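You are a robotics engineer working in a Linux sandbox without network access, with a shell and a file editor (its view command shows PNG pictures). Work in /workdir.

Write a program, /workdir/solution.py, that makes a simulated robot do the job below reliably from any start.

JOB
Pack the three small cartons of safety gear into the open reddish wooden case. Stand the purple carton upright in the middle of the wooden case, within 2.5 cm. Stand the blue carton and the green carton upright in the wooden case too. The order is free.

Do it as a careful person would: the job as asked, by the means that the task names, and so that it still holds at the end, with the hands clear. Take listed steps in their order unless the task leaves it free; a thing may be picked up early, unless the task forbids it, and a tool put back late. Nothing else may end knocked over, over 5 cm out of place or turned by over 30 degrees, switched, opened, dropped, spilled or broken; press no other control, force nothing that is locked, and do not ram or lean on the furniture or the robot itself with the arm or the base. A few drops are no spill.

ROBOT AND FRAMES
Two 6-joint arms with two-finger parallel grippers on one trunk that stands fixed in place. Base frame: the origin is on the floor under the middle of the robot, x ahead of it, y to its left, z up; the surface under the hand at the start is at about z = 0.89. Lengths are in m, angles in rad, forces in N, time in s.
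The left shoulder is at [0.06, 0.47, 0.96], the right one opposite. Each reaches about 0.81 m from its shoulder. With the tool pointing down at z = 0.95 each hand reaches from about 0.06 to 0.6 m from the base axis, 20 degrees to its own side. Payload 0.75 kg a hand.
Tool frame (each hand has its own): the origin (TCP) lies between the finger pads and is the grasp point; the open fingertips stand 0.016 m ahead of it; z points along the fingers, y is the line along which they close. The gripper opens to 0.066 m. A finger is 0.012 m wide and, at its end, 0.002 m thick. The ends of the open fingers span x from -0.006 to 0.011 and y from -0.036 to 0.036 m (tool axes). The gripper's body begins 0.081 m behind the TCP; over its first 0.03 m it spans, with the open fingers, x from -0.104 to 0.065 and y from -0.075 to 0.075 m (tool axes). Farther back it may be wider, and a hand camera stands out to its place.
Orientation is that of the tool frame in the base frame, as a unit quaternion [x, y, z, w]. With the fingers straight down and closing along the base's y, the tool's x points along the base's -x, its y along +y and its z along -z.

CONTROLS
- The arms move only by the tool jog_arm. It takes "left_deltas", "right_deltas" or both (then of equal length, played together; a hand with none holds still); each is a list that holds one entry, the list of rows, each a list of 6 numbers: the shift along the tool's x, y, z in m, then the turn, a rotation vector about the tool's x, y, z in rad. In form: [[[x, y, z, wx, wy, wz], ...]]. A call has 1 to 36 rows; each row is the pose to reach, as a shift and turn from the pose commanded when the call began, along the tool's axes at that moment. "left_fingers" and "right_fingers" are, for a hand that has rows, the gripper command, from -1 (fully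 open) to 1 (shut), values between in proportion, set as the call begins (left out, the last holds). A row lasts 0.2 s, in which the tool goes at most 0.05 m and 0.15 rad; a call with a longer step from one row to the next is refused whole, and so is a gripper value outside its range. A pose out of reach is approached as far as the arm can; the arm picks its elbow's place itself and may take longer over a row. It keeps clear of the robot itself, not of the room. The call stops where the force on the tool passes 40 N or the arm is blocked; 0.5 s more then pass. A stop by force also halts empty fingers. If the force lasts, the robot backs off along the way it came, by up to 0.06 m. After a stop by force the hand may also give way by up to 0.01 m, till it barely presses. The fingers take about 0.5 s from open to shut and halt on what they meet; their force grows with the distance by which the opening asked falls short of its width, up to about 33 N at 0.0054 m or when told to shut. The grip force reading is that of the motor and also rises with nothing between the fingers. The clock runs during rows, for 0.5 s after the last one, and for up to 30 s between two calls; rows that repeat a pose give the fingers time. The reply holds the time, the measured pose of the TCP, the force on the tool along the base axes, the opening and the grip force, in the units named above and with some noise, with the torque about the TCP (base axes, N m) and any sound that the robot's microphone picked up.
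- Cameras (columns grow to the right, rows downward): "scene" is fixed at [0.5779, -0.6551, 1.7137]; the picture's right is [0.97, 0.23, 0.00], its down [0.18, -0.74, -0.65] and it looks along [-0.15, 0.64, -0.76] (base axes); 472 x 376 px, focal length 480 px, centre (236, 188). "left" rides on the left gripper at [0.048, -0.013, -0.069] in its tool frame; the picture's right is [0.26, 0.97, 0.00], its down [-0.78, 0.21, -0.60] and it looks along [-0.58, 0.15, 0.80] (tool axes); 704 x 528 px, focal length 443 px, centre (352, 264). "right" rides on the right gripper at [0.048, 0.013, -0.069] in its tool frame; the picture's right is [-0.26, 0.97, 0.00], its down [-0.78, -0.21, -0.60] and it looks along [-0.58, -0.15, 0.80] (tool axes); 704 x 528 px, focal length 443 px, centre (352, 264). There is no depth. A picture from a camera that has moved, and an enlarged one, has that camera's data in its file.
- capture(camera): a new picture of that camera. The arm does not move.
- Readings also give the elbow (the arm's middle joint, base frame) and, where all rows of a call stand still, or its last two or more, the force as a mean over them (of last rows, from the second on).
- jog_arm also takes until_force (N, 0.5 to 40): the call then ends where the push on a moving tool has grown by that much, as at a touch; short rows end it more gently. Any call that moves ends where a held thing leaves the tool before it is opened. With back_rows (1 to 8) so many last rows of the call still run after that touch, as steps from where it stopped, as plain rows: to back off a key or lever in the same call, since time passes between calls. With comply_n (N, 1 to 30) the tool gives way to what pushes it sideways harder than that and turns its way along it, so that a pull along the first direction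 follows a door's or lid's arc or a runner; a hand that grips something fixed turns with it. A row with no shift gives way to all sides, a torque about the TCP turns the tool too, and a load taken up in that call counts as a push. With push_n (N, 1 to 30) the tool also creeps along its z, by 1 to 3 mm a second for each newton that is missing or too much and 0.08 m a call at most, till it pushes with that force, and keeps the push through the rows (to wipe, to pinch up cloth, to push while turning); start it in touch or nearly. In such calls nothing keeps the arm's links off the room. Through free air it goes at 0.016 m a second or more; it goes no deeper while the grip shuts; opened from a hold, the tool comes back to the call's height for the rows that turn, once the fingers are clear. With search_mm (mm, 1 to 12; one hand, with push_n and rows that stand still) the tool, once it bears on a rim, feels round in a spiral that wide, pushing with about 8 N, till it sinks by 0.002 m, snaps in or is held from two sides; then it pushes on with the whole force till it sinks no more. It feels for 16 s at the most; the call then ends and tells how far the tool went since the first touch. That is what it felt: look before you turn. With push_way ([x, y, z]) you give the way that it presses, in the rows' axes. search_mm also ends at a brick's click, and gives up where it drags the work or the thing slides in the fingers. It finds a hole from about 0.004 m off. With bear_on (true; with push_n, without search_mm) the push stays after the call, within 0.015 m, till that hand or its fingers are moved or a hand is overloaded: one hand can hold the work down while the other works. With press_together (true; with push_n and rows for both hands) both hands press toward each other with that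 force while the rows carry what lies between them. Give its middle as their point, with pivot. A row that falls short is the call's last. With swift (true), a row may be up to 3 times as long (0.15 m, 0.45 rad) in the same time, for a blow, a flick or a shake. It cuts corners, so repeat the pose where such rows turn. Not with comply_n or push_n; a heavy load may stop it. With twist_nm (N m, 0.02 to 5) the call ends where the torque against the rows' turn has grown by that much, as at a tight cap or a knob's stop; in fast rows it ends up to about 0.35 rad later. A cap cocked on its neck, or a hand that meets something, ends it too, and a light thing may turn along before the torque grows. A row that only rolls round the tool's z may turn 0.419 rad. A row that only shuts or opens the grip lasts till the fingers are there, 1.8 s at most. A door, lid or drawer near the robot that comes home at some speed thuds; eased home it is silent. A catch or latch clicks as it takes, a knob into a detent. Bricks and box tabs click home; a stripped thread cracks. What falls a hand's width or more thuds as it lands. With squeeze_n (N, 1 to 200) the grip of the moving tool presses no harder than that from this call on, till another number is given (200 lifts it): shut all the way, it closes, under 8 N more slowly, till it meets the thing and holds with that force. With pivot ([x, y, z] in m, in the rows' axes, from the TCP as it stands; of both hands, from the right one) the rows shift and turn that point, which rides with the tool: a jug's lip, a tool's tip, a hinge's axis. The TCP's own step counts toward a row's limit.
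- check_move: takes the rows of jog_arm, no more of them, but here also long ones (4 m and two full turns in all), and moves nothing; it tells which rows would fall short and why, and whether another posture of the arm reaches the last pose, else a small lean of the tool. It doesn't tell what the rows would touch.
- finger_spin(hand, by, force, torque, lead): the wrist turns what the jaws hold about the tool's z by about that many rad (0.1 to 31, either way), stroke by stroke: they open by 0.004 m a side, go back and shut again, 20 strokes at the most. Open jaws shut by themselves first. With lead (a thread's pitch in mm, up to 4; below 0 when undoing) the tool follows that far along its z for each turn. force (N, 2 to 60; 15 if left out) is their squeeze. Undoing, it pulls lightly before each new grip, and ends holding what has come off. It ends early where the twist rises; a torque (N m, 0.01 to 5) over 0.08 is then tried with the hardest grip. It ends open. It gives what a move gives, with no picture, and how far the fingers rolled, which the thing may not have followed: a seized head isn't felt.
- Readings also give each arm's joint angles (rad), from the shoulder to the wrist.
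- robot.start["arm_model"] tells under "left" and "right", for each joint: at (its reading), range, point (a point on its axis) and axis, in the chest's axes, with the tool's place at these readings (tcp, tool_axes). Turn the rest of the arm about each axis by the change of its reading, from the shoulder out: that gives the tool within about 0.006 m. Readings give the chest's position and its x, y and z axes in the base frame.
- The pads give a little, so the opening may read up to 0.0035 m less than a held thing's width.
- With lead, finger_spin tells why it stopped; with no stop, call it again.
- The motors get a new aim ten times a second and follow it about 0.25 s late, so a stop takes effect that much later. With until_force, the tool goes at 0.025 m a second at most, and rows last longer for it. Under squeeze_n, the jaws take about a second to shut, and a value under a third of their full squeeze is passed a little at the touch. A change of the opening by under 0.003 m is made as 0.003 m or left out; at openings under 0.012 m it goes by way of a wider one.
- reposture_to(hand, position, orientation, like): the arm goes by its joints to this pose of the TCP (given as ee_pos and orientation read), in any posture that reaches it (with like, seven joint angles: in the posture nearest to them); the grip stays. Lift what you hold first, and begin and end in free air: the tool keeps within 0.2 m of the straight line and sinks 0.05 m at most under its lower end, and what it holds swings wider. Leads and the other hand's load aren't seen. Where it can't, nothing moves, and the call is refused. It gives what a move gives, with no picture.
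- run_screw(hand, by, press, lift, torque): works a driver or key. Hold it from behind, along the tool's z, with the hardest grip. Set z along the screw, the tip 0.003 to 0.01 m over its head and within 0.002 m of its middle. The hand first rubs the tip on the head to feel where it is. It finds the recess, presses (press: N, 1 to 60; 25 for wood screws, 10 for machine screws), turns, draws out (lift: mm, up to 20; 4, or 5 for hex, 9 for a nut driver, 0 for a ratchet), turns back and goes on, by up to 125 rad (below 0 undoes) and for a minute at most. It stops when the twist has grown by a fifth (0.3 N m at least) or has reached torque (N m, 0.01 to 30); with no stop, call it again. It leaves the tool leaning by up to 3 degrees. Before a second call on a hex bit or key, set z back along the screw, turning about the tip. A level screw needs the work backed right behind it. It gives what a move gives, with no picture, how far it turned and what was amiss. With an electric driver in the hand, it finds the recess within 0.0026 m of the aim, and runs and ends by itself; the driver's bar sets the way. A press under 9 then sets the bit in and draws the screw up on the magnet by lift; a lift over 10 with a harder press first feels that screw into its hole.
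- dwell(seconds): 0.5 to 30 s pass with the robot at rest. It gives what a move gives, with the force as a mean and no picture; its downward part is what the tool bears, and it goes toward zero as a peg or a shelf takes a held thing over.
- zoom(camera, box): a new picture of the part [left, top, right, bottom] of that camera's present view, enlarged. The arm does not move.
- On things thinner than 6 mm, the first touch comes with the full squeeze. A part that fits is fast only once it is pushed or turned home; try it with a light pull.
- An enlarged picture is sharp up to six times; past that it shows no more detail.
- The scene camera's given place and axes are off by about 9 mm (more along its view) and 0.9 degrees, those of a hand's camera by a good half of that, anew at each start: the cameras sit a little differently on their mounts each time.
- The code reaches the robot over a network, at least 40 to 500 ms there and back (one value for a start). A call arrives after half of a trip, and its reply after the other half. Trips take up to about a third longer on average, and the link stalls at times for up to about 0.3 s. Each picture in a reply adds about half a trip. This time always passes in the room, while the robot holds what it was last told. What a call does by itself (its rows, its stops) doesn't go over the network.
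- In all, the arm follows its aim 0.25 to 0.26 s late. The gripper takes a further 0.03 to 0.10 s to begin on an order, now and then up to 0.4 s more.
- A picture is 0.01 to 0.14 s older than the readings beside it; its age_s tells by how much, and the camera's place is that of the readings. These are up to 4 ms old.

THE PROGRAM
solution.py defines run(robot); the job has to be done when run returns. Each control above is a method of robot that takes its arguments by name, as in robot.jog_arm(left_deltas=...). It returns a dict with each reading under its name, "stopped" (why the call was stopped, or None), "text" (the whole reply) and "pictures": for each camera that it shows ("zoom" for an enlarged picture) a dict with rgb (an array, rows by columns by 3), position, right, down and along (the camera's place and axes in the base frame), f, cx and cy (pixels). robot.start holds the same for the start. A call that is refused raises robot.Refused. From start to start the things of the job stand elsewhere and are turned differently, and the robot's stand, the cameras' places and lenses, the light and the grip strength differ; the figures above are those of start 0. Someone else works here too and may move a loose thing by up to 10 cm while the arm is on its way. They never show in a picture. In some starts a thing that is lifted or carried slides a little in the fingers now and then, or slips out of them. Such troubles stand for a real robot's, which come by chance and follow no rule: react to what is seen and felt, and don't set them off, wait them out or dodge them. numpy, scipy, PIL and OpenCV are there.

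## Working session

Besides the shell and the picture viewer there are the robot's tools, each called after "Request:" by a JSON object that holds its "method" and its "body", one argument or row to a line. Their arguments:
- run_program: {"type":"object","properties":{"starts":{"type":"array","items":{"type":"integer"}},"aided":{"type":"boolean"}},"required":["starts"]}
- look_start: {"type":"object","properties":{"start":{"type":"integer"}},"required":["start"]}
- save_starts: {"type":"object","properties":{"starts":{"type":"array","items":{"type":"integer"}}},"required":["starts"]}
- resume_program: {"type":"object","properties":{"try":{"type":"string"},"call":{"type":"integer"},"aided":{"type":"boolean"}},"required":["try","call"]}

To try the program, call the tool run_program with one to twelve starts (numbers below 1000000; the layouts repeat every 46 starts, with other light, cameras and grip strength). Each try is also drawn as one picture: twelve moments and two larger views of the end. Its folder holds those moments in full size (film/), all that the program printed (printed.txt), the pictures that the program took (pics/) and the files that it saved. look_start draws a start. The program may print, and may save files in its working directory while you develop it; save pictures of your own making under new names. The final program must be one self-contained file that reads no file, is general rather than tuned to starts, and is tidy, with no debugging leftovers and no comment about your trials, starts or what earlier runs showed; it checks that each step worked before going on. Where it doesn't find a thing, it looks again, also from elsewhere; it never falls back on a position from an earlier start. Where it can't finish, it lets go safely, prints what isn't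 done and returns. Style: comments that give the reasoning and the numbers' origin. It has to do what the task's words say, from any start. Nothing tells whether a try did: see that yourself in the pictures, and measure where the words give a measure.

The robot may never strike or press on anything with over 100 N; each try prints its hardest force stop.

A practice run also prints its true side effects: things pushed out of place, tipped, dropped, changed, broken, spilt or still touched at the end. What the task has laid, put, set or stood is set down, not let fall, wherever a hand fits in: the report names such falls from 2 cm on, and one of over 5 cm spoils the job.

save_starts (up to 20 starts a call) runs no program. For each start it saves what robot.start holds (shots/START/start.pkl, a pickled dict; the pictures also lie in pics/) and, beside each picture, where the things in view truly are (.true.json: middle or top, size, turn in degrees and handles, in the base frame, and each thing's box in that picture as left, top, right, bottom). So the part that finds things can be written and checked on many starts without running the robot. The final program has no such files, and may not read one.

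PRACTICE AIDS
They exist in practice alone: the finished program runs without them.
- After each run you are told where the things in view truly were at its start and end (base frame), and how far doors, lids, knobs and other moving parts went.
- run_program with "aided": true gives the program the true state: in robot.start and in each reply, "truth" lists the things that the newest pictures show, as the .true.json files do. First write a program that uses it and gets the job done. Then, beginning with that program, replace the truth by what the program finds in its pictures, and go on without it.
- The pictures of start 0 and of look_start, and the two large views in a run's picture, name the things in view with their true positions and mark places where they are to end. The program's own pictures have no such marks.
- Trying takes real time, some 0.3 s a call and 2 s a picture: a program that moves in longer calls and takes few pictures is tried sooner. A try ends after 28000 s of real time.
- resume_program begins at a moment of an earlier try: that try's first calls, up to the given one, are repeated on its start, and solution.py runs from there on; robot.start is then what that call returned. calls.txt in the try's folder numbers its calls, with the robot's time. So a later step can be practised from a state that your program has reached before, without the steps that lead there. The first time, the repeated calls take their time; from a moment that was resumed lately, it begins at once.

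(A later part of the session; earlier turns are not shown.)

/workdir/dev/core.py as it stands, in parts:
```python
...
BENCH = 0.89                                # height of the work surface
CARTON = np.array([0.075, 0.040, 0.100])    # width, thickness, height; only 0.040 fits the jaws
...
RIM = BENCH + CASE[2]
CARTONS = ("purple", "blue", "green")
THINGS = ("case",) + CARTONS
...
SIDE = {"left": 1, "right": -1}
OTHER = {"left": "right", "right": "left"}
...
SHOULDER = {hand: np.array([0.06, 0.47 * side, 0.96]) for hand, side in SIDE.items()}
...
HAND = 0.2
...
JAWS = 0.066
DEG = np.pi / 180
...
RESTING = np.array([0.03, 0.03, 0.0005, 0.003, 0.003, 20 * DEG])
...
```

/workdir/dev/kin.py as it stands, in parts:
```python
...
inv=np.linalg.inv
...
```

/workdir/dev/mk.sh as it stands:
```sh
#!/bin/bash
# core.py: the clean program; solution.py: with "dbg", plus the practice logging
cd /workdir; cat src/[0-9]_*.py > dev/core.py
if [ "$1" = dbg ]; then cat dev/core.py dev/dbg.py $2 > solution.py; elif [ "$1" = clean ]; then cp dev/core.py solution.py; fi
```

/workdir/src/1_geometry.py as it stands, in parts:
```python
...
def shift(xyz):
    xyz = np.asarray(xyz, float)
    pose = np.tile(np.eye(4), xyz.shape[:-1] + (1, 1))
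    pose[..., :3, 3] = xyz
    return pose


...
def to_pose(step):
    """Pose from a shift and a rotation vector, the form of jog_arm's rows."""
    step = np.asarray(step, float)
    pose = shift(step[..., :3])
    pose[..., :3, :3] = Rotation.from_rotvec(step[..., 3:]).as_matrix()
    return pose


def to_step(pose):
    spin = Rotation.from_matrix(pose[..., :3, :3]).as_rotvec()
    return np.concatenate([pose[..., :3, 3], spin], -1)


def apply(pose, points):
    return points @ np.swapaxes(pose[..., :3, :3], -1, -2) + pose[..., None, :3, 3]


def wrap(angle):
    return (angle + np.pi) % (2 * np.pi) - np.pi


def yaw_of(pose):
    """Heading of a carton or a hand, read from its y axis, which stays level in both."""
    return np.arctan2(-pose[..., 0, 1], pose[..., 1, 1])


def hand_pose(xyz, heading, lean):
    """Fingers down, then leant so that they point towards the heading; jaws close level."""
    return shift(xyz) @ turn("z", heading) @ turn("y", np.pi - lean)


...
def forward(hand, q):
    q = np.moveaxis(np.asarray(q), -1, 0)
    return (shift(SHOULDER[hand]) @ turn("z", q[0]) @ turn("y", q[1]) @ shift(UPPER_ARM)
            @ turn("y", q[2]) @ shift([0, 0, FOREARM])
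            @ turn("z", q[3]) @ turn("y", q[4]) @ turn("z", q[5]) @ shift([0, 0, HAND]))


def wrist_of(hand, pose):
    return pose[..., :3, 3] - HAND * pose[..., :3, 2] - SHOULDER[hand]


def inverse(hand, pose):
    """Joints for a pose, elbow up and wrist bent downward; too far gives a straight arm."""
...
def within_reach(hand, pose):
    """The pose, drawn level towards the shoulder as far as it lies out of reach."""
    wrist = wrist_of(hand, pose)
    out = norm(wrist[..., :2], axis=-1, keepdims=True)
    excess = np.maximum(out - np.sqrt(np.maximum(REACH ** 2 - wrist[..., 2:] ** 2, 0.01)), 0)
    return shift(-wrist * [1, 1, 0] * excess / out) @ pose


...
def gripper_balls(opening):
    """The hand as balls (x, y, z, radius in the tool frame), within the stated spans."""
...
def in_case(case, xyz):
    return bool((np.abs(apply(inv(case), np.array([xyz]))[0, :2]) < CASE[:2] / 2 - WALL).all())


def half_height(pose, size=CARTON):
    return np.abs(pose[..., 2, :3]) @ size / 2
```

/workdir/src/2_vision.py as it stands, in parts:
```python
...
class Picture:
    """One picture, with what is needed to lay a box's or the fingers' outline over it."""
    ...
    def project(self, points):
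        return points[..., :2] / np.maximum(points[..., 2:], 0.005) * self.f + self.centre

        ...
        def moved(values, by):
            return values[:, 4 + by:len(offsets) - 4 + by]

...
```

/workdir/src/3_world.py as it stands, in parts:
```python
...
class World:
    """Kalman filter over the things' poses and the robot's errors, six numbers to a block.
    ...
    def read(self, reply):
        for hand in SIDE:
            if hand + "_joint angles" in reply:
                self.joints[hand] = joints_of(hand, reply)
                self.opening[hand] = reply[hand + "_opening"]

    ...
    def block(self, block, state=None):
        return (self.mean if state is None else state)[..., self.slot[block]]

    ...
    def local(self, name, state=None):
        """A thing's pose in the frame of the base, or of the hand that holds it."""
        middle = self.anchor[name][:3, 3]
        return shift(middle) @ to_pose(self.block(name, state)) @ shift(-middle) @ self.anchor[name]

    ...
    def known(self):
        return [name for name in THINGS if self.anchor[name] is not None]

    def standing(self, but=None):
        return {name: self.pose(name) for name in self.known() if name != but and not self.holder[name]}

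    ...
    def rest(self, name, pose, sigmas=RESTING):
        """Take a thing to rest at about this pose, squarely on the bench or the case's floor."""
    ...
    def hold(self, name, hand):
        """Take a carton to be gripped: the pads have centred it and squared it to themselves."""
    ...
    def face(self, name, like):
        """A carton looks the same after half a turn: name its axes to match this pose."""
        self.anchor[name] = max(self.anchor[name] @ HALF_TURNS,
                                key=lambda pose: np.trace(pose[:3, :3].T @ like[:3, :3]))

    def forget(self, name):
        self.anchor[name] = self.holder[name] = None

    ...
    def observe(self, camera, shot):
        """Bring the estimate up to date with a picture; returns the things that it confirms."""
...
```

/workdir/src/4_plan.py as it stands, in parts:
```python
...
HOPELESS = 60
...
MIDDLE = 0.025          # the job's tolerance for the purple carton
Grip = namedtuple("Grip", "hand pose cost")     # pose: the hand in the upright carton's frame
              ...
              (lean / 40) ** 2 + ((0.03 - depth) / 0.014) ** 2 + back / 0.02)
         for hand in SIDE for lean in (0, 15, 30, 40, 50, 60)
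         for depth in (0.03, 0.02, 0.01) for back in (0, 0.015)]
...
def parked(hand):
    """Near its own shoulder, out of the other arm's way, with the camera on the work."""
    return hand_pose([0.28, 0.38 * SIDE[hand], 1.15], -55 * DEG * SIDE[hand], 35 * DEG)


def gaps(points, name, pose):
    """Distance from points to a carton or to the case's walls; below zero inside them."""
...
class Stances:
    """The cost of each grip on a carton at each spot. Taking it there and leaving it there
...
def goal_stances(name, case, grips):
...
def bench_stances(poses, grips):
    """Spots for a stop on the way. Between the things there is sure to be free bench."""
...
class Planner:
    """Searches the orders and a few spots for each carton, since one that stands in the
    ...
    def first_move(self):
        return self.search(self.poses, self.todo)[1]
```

```bash
cd /workdir; sed -i 's/for hand in SIDE for lean in (0, 15, 30, 40, 50, 60)/for hand in SIDE for lean in (0, 15, 30, 40, 50, 60, 75)/' src/4_plan.py
cat > src/5_arm.py <<'E'

# -------------------------------------------------------------------------------- moving

CLEAR = BENCH + CARTON[2] + 0.025       # all that moves sideways stays above this
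# Friction leaves each joint about this far short of its aim, whichever way it last went.
DRAG = np.array([0.12, 0.8, 0.35, 0.12, 0.22, 0.18]) * DEG
BRISK, CAREFUL, GENTLE = 0.035, 0.02, 0.008     # m a row of 0.2 s; turns go at 3.5 rad per m
SQUEEZE = 10                            # N: many times a carton's weight, a third of the full grip


class Setback(Exception):
    """A step did not work out as planned; the job goes on from what is then seen."""


def column(pose, start, end):
    """Poses straight over this one, from one height above it to another."""
    count = 2 + int(abs(end - start) / 0.005)
    return shift(np.linspace([0, 0, start], [0, 0, end], count)) @ pose


def swing(hand, start, end):
    """Poses that take the wrist round the shoulder, while the jaws stay level. The heading is
    counted from the arm's own direction, so that the wrist never winds up to its stop."""
    def measures(pose):
        wrist, heading = wrist_of(hand, pose), yaw_of(pose)
        waist = np.arctan2(wrist[1], wrist[0])
        lean = np.arctan2(pose[:2, 2] @ [np.cos(heading), np.sin(heading)], -pose[2, 2])
        return [waist, norm(wrist[:2]), pose[2, 3], wrap(heading - waist), lean]

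    waist, out, height, heading, lean = np.linspace(measures(start), measures(end), 60).T
    poses = hand_pose(np.zeros(3), waist + heading, lean)
    poses[:, :3, 3] = SHOULDER[hand] + HAND * poses[:, :3, 2]
    poses[:, :2, 3] += np.c_[out * np.cos(waist), out * np.sin(waist)]
    poses[:, 2, 3] = height
    return poses


def distance(one, other):
    """How far apart two poses are, a turn counted by how far it swings the hand's body."""
    step = to_step(inv(one) @ other)
    return np.maximum(norm(step[..., :3], axis=-1), norm(step[..., 3:], axis=-1) / 3.5)


class Arm:
    """Takes a hand to true poses, making up for the joints' errors and their friction."""

    def __init__(self, robot, world, hand):
        self.robot, self.world, self.hand = robot, world, hand
        self.aim = forward(hand, world.joints[hand])    # rows count from the commanded pose
        self.way = np.zeros(6)                          # the way that each joint last went
        self.sag = np.zeros(6)                          # what else it is off its aim

    def pose(self):
        return self.world.tool(self.hand)

    def load(self):
        return next((name for name in CARTONS if self.world.holder[name] == self.hand), None)

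    def jog(self, aims, **options):
        rows = to_step(inv(self.aim) @ np.array(aims)).tolist()
        reply = self.robot.jog_arm(**{self.hand + "_deltas": [rows]}, **options)
        self.world.read(reply)
        self.aim = aims[-1]
        if reply["stopped"]:
            self.aim = forward(self.hand, self.world.joints[self.hand] + self.way * DRAG - self.sag)
            raise Setback(f"the {self.hand} arm was stopped: {reply['stopped']}")

    def follow(self, poses, pace, touching=False):
        """Go through these poses, at this pace; without a touch, learn from the miss."""
        poses = within_reach(self.hand, poses)
        along = np.cumsum(distance(np.r_[self.pose()[None], poses[:-1]], poses))
        marks = np.linspace(0, along[-1], 1 + int(np.ceil(along[-1] / pace + 1e-6)))[1:]
        goals = inverse(self.hand, poses[np.searchsorted(along, marks - 1e-9)])
        goals -= self.world.block(("joints", self.hand))
        reached, aims = self.world.joints[self.hand], [self.aim]
        for goal in goals:
            moving = np.abs(goal - reached) > 0.1 * DEG
            self.way = np.where(moving, np.sign(goal - reached), self.way)
            reached = np.where(moving, goal, reached)
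            aim = forward(self.hand, goal + self.way * DRAG - self.sag)
            # 0.04 stays within a row's limits of 0.05 m and 0.15 rad.
            count = 1 + int(distance(aims[-1], aim) / 0.04)
            aims += list(aims[-1] @ to_pose(np.linspace(0, to_step(inv(aims[-1]) @ aim), count + 1)[1:]))
        # Twenty rows turn by less than half a turn, which a rotation vector can hold.
        for part in np.array_split(aims[1:], 1 + (len(aims) - 2) // 20):
            self.jog(part)
        if not touching:
            self.sag += np.clip(self.world.joints[self.hand] - goals[-1], -DEG, DEG)

    def settle(self, pose, within=0.003):
        pose = within_reach(self.hand, pose)
        for _ in range(4):
            if distance(self.pose(), pose) < within:
                return
            self.follow(pose[None], CAREFUL)
        if distance(self.pose(), pose) > within + 0.006:
            raise Setback(f"the {self.hand} hand does not get to its place")

    def lack(self, poses):
        """How much higher the hand and its load must be, to pass over the standing things."""
        balls = gripper_balls(JAWS)
        lowest = (apply(poses, balls[:, :3])[..., 2] - balls[:, 3]).min(-1)
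        if self.load():
            carton = poses @ self.world.local(self.load())
            lowest = np.minimum(lowest, carton[..., 2, 3] - half_height(carton))
        return np.maximum(CLEAR - lowest, 0)

    def hoist(self, poses):
        return shift(self.lack(poses)[..., None] * [0, 0, 1]) @ poses

    def rise(self):
        if self.lack(self.pose()) > 0.008:
            self.follow(column(self.pose(), 0, self.lack(self.pose())), CAREFUL)

    def travel(self, pose):
        """Up, and over everything to this pose or to the clear height above it."""
        self.rise()
        end = within_reach(self.hand, self.hoist(pose))
        if distance(self.pose(), end) > 0.01:
            self.follow(self.hoist(swing(self.hand, self.pose(), end)), CAREFUL if self.load() else BRISK)

    def lower(self, pose):
        """Straight down to a pose, after lining up over it."""
        height = self.pose()[2, 3] - pose[2, 3]
        self.settle(shift([0, 0, height]) @ pose)
        self.follow(column(pose, height, 0), GENTLE)

    def fingers(self, opening):
        """Open to a width; zero shuts the fingers as far as the gentle squeeze lets them."""
        self.jog([self.aim] * 3, squeeze_n=SQUEEZE, **{self.hand + "_fingers": 1 - 2 * opening / JAWS})

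    def gripping(self):
        """The opening may read 0.0035 less than what is held."""
        return -0.006 < self.world.opening[self.hand] - CARTON[1] < 0.003
E
cat > src/6_job.py <<'E'

# ------------------------------------------------------------------------------- the job

def vantage(point, heading, lean):
    """Hand pose, well above the cartons, that has a point in the part of the picture
    which the fingers leave free: about 22 degrees ahead of the fingers' direction."""
    pose = hand_pose([*point[:2], CLEAR + 0.045], heading, lean)
    eye = apply(pose, np.array([[0.048, 0, -0.069]]))[0]
    back = (eye[2] - point[2]) * np.tan(lean + 22 * DEG) - norm(eye[:2] - point[:2])
    return shift(-back * np.array([np.cos(heading), np.sin(heading), 0])) @ pose


class Job:
    def __init__(self, robot):
        self.robot = robot
        self.world = World(robot.start)
        self.arms = {hand: Arm(robot, self.world, hand) for hand in SIDE}
        self.frame = Picture(robot.start["pictures"]["scene"])
        self.corrections = 0
        for camera in ("scene", *SIDE):
            self.world.observe(camera, robot.start["pictures"][camera])

    # ---- looking

    def look(self, camera):
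        return self.world.observe(camera, self.robot.capture(camera=camera)["pictures"][camera])

    def look_closely(self, points, margin):
        """Enlarge the part of the scene picture round these points."""
        seen = apply(inv(self.world.camera("scene")), np.array(points))
        pixels, pad = self.frame.project(seen), margin * self.frame.f / seen[:, 2:]
        size = [self.frame.width, self.frame.height]
        low, high = np.clip((pixels - pad).min(0), 0, size), np.clip((pixels + pad).max(0), 0, size)
        if (high - low).min() < 30:
            return []
        reply = self.robot.zoom(camera="scene", box=[int(edge) for edge in (*low, *high)])
        return self.world.observe("scene", reply["pictures"]["zoom"])

    def look_around(self):
        """The scene camera on all things, with room for one that has been moved by 0.1."""
        if len(self.world.known()) < len(THINGS):
            return self.look("scene")
        return self.look_closely([self.world.pose(name)[:3, 3] for name in THINGS], 0.17)

    def confirm(self, name, hand):
        """See a thing with this hand's camera and the scene's, or failing both, the other's."""
        if name not in self.look(hand) + self.look_around() and name not in self.look(OTHER[hand]):
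            raise Setback(f"the {name} one is not to be seen where it was")
        if len(self.world.known()) < len(THINGS):
            raise Setback("a thing is gone from its place")

    def park(self, hand):
        if distance(self.arms[hand].pose(), parked(hand)) > 0.03:
            self.arms[hand].fingers(self.world.opening[hand]) if False else None
            self.arms[hand].travel(parked(hand))
            self.arms[hand].fingers(JAWS)

    def survey(self):
        """Look from both parked hands and the scene, then from ever more places over the
        bench, until every thing is found."""
        def complete():
            return len(self.world.known()) == len(THINGS)

        for hand in SIDE:
            self.park(hand)
        for hand in SIDE:
            self.look(hand)
        self.look_around()
        for y in (0, 0.3, -0.3):
            if not complete():
                self.look_closely([[0.3, y, RIM], [0.7, y, RIM]], 0.17)
        for hand, side in SIDE.items():
            for x, y in ((0.4, 0.15), (0.35, -0.05), (0.65, 0.05), (0.65, 0.3), (0.4, 0.4)):
                if not complete():
                    point = np.array([x, y * side, RIM])
                    out = (point - SHOULDER[hand])[:2]
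                    lean = np.clip(2 * (norm(out) - 0.45), 0, 0.6)
                    self.arms[hand].travel(vantage(point, np.arctan2(out[1], out[0]), lean))
                    self.look(hand)
            self.park(hand)
        return complete()

    # ---- judging

    def off_middle(self):
        return norm((self.world.pose("purple") - self.world.pose("case"))[:2, 3])

    def packed(self, name, tolerance=MIDDLE):
        if name not in self.world.standing() or "case" not in self.world.known():
            return False
        pose = self.world.pose(name)
        return (pose[2, 2] > 0.95 and in_case(self.world.pose("case"), pose[:3, 3])
                and (name != "purple" or self.off_middle() < tolerance))

    def todo(self):
        # The pictures are good to a few mm, so the purple carton is put right from 7 short
        # of the tolerance on.
        return [name for name in CARTONS if not self.packed(name, MIDDLE - 0.007)]

    def cost(self, name, grip, spot):
        return Stances(spot[None], [grip]).costs(self.world.standing(but=name))[0, 0]

    def opening_for(self, name, tool):
        """The widest opening that leaves as much room outside the fingers as between them."""
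        for opening in (JAWS, 0.060, 0.055, 0.050):
            balls = gripper_balls(opening)[:12]
            outside = min(gaps(apply(tool, balls[:, :3]), other, pose).min()
                          for other, pose in self.world.standing(but=name).items())
            if outside > (opening - CARTON[1]) / 2:
                break
        return opening

    # ---- handling

    def fetch(self, move):
        """Take a carton. It is looked at from above, then over it, then between the fingers,
        since the estimate sharpens on the way and someone may move it meanwhile."""
        name, grip, world = move.name, move.grip, self.world
        arm = self.arms[grip.hand]
        allowed = self.cost(name, grip, move.source) * 1.5 + 4
        source = move.source

        def grasp():
            world.face(name, source)
            if self.cost(name, grip, world.pose(name)) > allowed:
                raise Setback(f"the way to the {name} carton is not as planned")
            return world.pose(name) @ grip.pose

        self.park(OTHER[grip.hand])
        tool = grasp()
        arm.travel(vantage(source[:3, 3], yaw_of(tool), np.arccos(-tool[2, 2]) / 3))
        arm.fingers(JAWS)
        self.confirm(name, grip.hand)
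        for _ in range(3):
            tool = grasp()
            arm.travel(tool)
            self.confirm(name, grip.hand)
            if distance(tool, grasp()) < 0.01:
                break
        else:
            raise Setback(f"the {name} carton's place stays uncertain")
        tool = grasp()
        arm.fingers(self.opening_for(name, tool))
        arm.lower(tool)
        self.look(grip.hand)
        if name not in world.known() or distance(tool, grasp()) > 0.015:
            raise Setback(f"the {name} carton is not between the fingers")
        arm.settle(grasp(), 0.004)
        arm.fingers(0)
        if not arm.gripping():
            raise Setback(f"the fingers did not get the {name} carton")
        world.hold(name, grip.hand)

    def check_hold(self, arm, name):
        if not arm.gripping():
            raise Setback(f"the {name} carton has left the fingers")

    def deliver(self, move):
        """Carry a carton to its spot, which goes with the case if that has been moved."""
        name, world = move.name, self.world
        arm = self.arms[move.grip.hand]
        packing = in_case(self.planned["case"], move.target[:3, 3])
        allowed = Stances(move.target[None], [move.grip]).costs(
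            {k: v for k, v in self.planned.items() if k != name})[0, 0] * 1.5 + 4
        frame = (lambda: world.pose("case")) if packing else (lambda: np.eye(4))
        spot = inv(self.planned["case"] if packing else np.eye(4)) @ move.target

        def release():
            """The hand's pose at the spot, or at a better one if that has become unfit."""
            nonlocal spot
            grip = Grip(arm.hand, inv(world.local(name)), 0)
            if packing and self.cost(name, grip, frame() @ spot) > allowed:
                goals = goal_stances(name, frame(), [grip])
                costs = goals.costs(world.standing())[:, 0] + distance(goals.spots, frame() @ spot) / 0.02
                spot = inv(frame()) @ goals.spots[costs.argmin()]
            if self.cost(name, grip, frame() @ spot) > HOPELESS:
                raise Setback(f"there is no way to the {name} carton's spot")
            return frame() @ spot @ grip.pose

        arm.rise()
        self.check_hold(arm, name)
        self.look(arm.hand)
        for _ in range(3):
            tool = release()
            arm.travel(tool)
            self.check_hold(arm, name)
            self.confirm("case", arm.hand)
            if distance(tool, release()) < 0.01:
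                break
        self.set_down(arm, name, release)

    def set_down(self, arm, name, release):
        """Lower until the hand stays behind its aim: the force reading is mostly friction,
        while the soft arm presses with only about 0.5 N for each mm that it is held back."""
        world = self.world
        arm.lower(shift([0, 0, 0.02]) @ release())
        self.check_hold(arm, name)
        self.look(arm.hand)
        tool = release()
        arm.lower(shift([0, 0, 0.008]) @ tool)
        for depth in (0.005, 0.010, 0.015):
            arm.follow(column(tool, arm.pose()[2, 3] - tool[2, 3], -depth), GENTLE / 2, touching=True)
            if arm.pose()[2, 3] > tool[2, 3] - depth + 0.003:
                break
        self.check_hold(arm, name)
        if arm.pose()[2, 3] > tool[2, 3] + 0.012:
            raise Setback(f"the {name} carton has met something above the floor")
        pose = world.pose(name)
        arm.fingers(self.opening_for(name, arm.pose()))
        world.rest(name, pose, RESTING * [0.15, 0.15, 1, 1, 1, 0.15])
        arm.rise()
        arm.travel(vantage(pose[:3, 3], yaw_of(arm.pose()), np.arccos(-arm.pose()[2, 2]) / 2))
        self.confirm(name, arm.hand)

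    def recover(self):
        """Get both hands empty and clear of the things."""
        for arm in self.arms.values():
            name = arm.load()
            if name and arm.gripping():
                arm.rise()
                grip = Grip(arm.hand, inv(self.world.local(name)), 0)
                poses = {other: self.world.pose(other) for other in self.world.known()}
                stops = bench_stances(poses, [grip])
                spot = stops.spots[stops.costs(self.world.standing()).argmin()]
                arm.travel(spot @ grip.pose)
                self.set_down(arm, name, lambda: spot @ inv(self.world.local(name)))
            elif name:
                self.world.forget(name)
                self.world.fallen.add(name)
            if self.world.opening[arm.hand] < 0.048:
                arm.fingers(0.055)
            arm.rise()

    def pack(self):
        sure = self.survey()
        for _ in range(16):
            try:
                self.recover()
                if len(self.world.known()) < len(THINGS) and not self.survey():
                    return
                if not self.todo():
                    if self.survey() and not self.todo():
                        return
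                    continue
                self.planned = self.world.standing()
                move = Planner(self.planned, self.todo()).first_move()
                if move is None:
                    return
                self.fetch(move)
                self.deliver(move)
            except Setback as setback:
                print("Trying anew, because", setback)


def run(robot):
    job = Job(robot)
    job.pack()
    for hand in SIDE:
        job.park(hand)
    print("not done:", [name for name in CARTONS if not job.packed(name)])
E
sed -i '/if False else None/d' src/6_job.py
cat > dev/dbg.py <<'E'


# ================================================================ practice logging (not final)
import pickle, time, traceback
np.set_printoptions(precision=1, suppress=True, linewidth=200)
NAMES = {'box of mask filters': 'purple', 'box of nitrile gloves': 'blue', 'box of lens wipes': 'green', 'cherry box': 'case'}
LOG, TRUTH, CALLS = [], {}, [0]


class Spy:
    def __init__(s, robot):
        s.r = robot; s.start = robot.start; s.Refused = robot.Refused; s.note(robot.start); LOG.append(('start', {}, robot.start))
    def note(s, r):
        if r.get('truth'):
            TRUTH.clear()
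            for x in r['truth']:
                if x['name'] in NAMES and 'centre' in x: TRUTH[NAMES[x['name']]] = x
    def __getattr__(s, k):
        def call(**kw):
            r = getattr(s.r, k)(**kw); s.note(r); CALLS[0] += 1
            LOG.append((k, kw, r))
            if r.get('stopped'): print('   STOPPED', r['text'][:600].replace('\n', ' | '))
            return r
        return call


def _wrap(cls, name, after):
    old = getattr(cls, name)
    def new(self, *a, **k):
        t0 = time.process_time(); out = old(self, *a, **k); after(self, out, time.process_time() - t0, *a, **k); return out
    setattr(cls, name, new)


def _obs(W, seen, dt, cam, shot):
    o = []
    for n in W.known():
        P = W.pose(n); tag = n[0].upper() if n in seen else n[0]
        if W.holder[n]:
            L = inv(W.local(n)); tag += '*[%.0f,%.0f,l%.0f]' % (L[0, 3] * 1e3, (0.05 - L[2, 3]) * 1e3, np.degrees(np.arcsin(L[0, 2])))
        if n in TRUTH:
            x = TRUTH[n]; d = (P[:3, 3] - x['centre']) * 1e3
            tag += '(%.0f,%.0f,%.0f;%.0f)' % (*d, (np.degrees(yaw_of(P)) - x.get('yaw', 0) + 90) % 180 - 90)
        else: tag += '<%.0f,%.0f,%.0f>' % tuple(P[:3, 3] * 1e3)
        if abs(P[2, 2]) < .9: tag += 'LYING'
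        o.append(tag)
    print('#%d look %s: %s  cal %s %.1fs' % (CALLS[0], cam, ' '.join(o), ''.join(h[0] for h in SIDE if W.calibrated[h]), dt))


def _fol(A, out, dt, poses, pace, touching=False):
    T = within_reach(A.hand, poses[-1]); P = A.pose(); r = LOG[-1][2]
    print('#%d   %s t%.0f n%d to %s miss %s %.1fdeg F%s open %.1f q4 %.0f%s' % (CALLS[0], A.hand[0], r['t'], len(poses), (T[:3, 3] * 1e3).round().astype(int), (P - T)[:3, 3] * 1e3,
          norm(to_step(inv(T) @ P)[3:]) / DEG, np.round(r[A.hand + '_ft_force']).astype(int), A.world.opening[A.hand] * 1e3, A.world.joints[A.hand][4] / DEG, ' TOUCH' if touching else ''))


def _fin(A, out, dt, opening):
    r = LOG[-1][2]; print('#%d   %s t%.0f fingers %.0f -> %.1f force %.1f' % (CALLS[0], A.hand[0], r['t'], opening * 1e3, r[A.hand + '_opening'] * 1e3, r[A.hand + '_grip_force']))


def _plan(Pl, m, dt):
    if m is None: print('PLAN none'); return
    g = m.grip; others = {k: v for k, v in Pl.poses.items() if k != m.name}
    c = [Stances(p[None], [g]).costs(others)[0, 0] for p in (m.source, m.target)]; loc = (inv(Pl.poses['case']) @ m.target)[:2, 3]
    print(f"PLAN {m.name} {g.hand} lean {np.degrees(np.arcsin(g.pose[0,2])):.0f} d{(0.05-g.pose[2,3])*1000:.0f} b{-g.pose[0,3]*1000:.0f} to ({loc[0]*1000:.0f},{loc[1]*1000:.0f}) cost {c[0]:.1f}/{c[1]:.1f} {dt:.1f}s")


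_wrap(World, 'observe', _obs); _wrap(Arm, 'follow', _fol); _wrap(Arm, 'fingers', _fin); _wrap(Planner, 'first_move', _plan)
_run = run


def run(robot):
    try:
        _run(Spy(robot))
    except BaseException:
        traceback.print_exc(); print(traceback.format_exc()); raise
    finally:
        for _, _, r in LOG:
            for p in r.get('pictures', {}).values(): p['rgb'] = np.asarray(p['rgb'], np.uint8)
        pickle.dump([(k, a, dict(r)) for k, a, r in LOG], open('log.pkl', 'wb'))
E
bash dev/mk.sh dbg; python -c "import solution"
```

```text
(no output)
```

Request:
{"method": "run_program", "body": {
  "starts": [0],
  "aided": true
}}

```text
start 0: the program ran to its end; ended at 278 s after 247 calls; force stops 1, the hardest at 40 N; side effects: box mask filters tipped; picture: runs/007_start0/film.png
truly, at the start (base frame, m): box of mask filters middle [0.468, -0.217, 0.94], turned 90.0 degrees; cherry box top [0.673, -0.096, 0.9], turned 133.0 degrees; box of nitrile gloves middle [0.359, -0.194, 0.94], turned -100.0 degrees; box of lens wipes middle [0.445, -0.003, 0.94], turned 68.0 degrees; cherry box middle [0.673, -0.096, 0.925], turned 133.0 degrees
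truly, at the end (base frame, m): box of mask filters middle [0.707, -0.123, 0.947], turned 43.0 degrees; box of nitrile gloves middle [0.621, -0.163, 0.95], turned 172.0 degrees; box of lens wipes middle [0.584, -0.046, 1.01], turned 60.0 degrees; hex bolt middle [0.447, 0.698, 0.898], turned 40.0 degrees; sanding blank middle [0.64, 0.432, 0.905], turned 70.0 degrees
0;-0) b(2,6,0;1)  cal lr 0.6s
Trying anew, because the green one is not to be seen where it was
#216   r t242 n60 to [ 280 -380 1150] miss [ -9.5  -1.2 -10. ] 3.3deg F[9 2 7] open 49.9 q4 85
#217   r t243 fingers 66 -> 65.9 force 0.1
#218 look left: C<674,-91,925> P(-4,35,3;89) b(2,6,0;1)  cal lr 0.6s
#219 look right: C<674,-91,925> B(3,5,0;0)  cal lr 0.5s
#220 look scene: c<674,-91,925> B(2,5,0;0)  cal lr 0.5s
#221 look scene: C<674,-91,925> B(2,5,0;0)  cal lr 0.4s
#222 look scene: C<674,-91,925> b(2,5,0;0)  cal lr 0.3s
#223 look scene: c<674,-91,925> B(2,5,0;0)  cal lr 0.6s
#224   l t249 n60 to [ 383  166 1060] miss [-0.8 -3.6 -0.2] 1.0deg F[-12  12  -9] open 66.0 q4 91
#225 look left: C(1,5,-0;-0) b(2,5,0;0)  cal lr 0.5s
#226   l t252 n60 to [ 323   -1 1060] miss [-1.7 -3.1 -2.9] 0.6deg F[-8 19 -8] open 66.0 q4 82
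#227 look left: C(1,5,-0;-0) B(2,5,0;1)  cal lr 0.1s
#228   l t254 n60 to [ 566  110 1060] miss [ 1.5 -0.5  0.9] 0.7deg F[-18  13  -6] open 66.0 q4 69
#229 look left: C(1,6,-0;0) b(2,5,0;1)  cal lr 0.4s
#230   l t257 n60 to [ 591  317 1060] miss [  0.5   2.9 -10.3] 1.1deg F[23 -7  6] open 66.0 q4 79
#231 look left: c(1,6,-0;0) b(2,5,0;1)  cal lr 0.1s
#232   l t259 n60 to [ 380  404 1060] miss [-2.9  0.3  3.4] 0.9deg F[12 -4  3] open 66.0 q4 87
#233 look left: c<674,-90,925> b(2,5,0;1)  cal lr 0.1s
#234   l t261 n60 to [ 280  380 1150] miss [-0.2  4.5  1.7] 0.4deg F[ 9 -2  7] open 66.0 q4 84
#235   l t262 fingers 66 -> 66.0 force 0.2
#236   r t265 n60 to [ 383 -166 1060] miss [-3.2  7.  -1.5] 1.8deg F[-13 -14  -9] open 65.9 q4 93
#237 look right: C(1,6,-0;0) B(2,5,0;1) G(94,55,-72;15)LYING  cal lr 0.5s
#238   r t267 n60 to [ 323    1 1060] miss [ 2.4  2.  -0.9] 3.3deg F[-11 -20  -8] open 65.9 q4 85
#239 look right: c(1,6,-0;0) b(2,5,0;1) g(94,55,-72;15)LYING  cal lr 0.1s
#240   r t270 n60 to [ 566 -110 1060] miss [ 3.4 -8.1  9.5] 0.7deg F[-22 -15 -10] open 65.9 q4 71
#241 look right: c(1,6,-0;-0) B(2,5,0;0) g(94,55,-72;15)LYING  cal lr 0.6s
#242   r t272 n60 to [ 591 -317 1060] miss [ -2.6   1.3 -11.7] 2.5deg F[25  8  5] open 65.9 q4 79
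#243 look right: C(1,6,-0;-0) b(2,5,0;0) g(94,55,-72;15)LYING  cal lr 0.3s
#244   r t275 n60 to [ 380 -404 1060] miss [ -5.8   4.5 -11.5] 2.3deg F[14  5  2] open 65.9 q4 87
#245 look right: C<674,-90,925> b(2,5,0;0) g(94,55,-72;15)LYING  cal lr 0.1s
#246   r t277 n60 to [ 280 -380 1150] miss [-8.8 -3.1 -9.1] 2.1deg F[9 2 7] open 65.9 q4 86
#247   r t278 fingers 66 -> 65.9 force 0.0
not done: ['purple', 'green']
```

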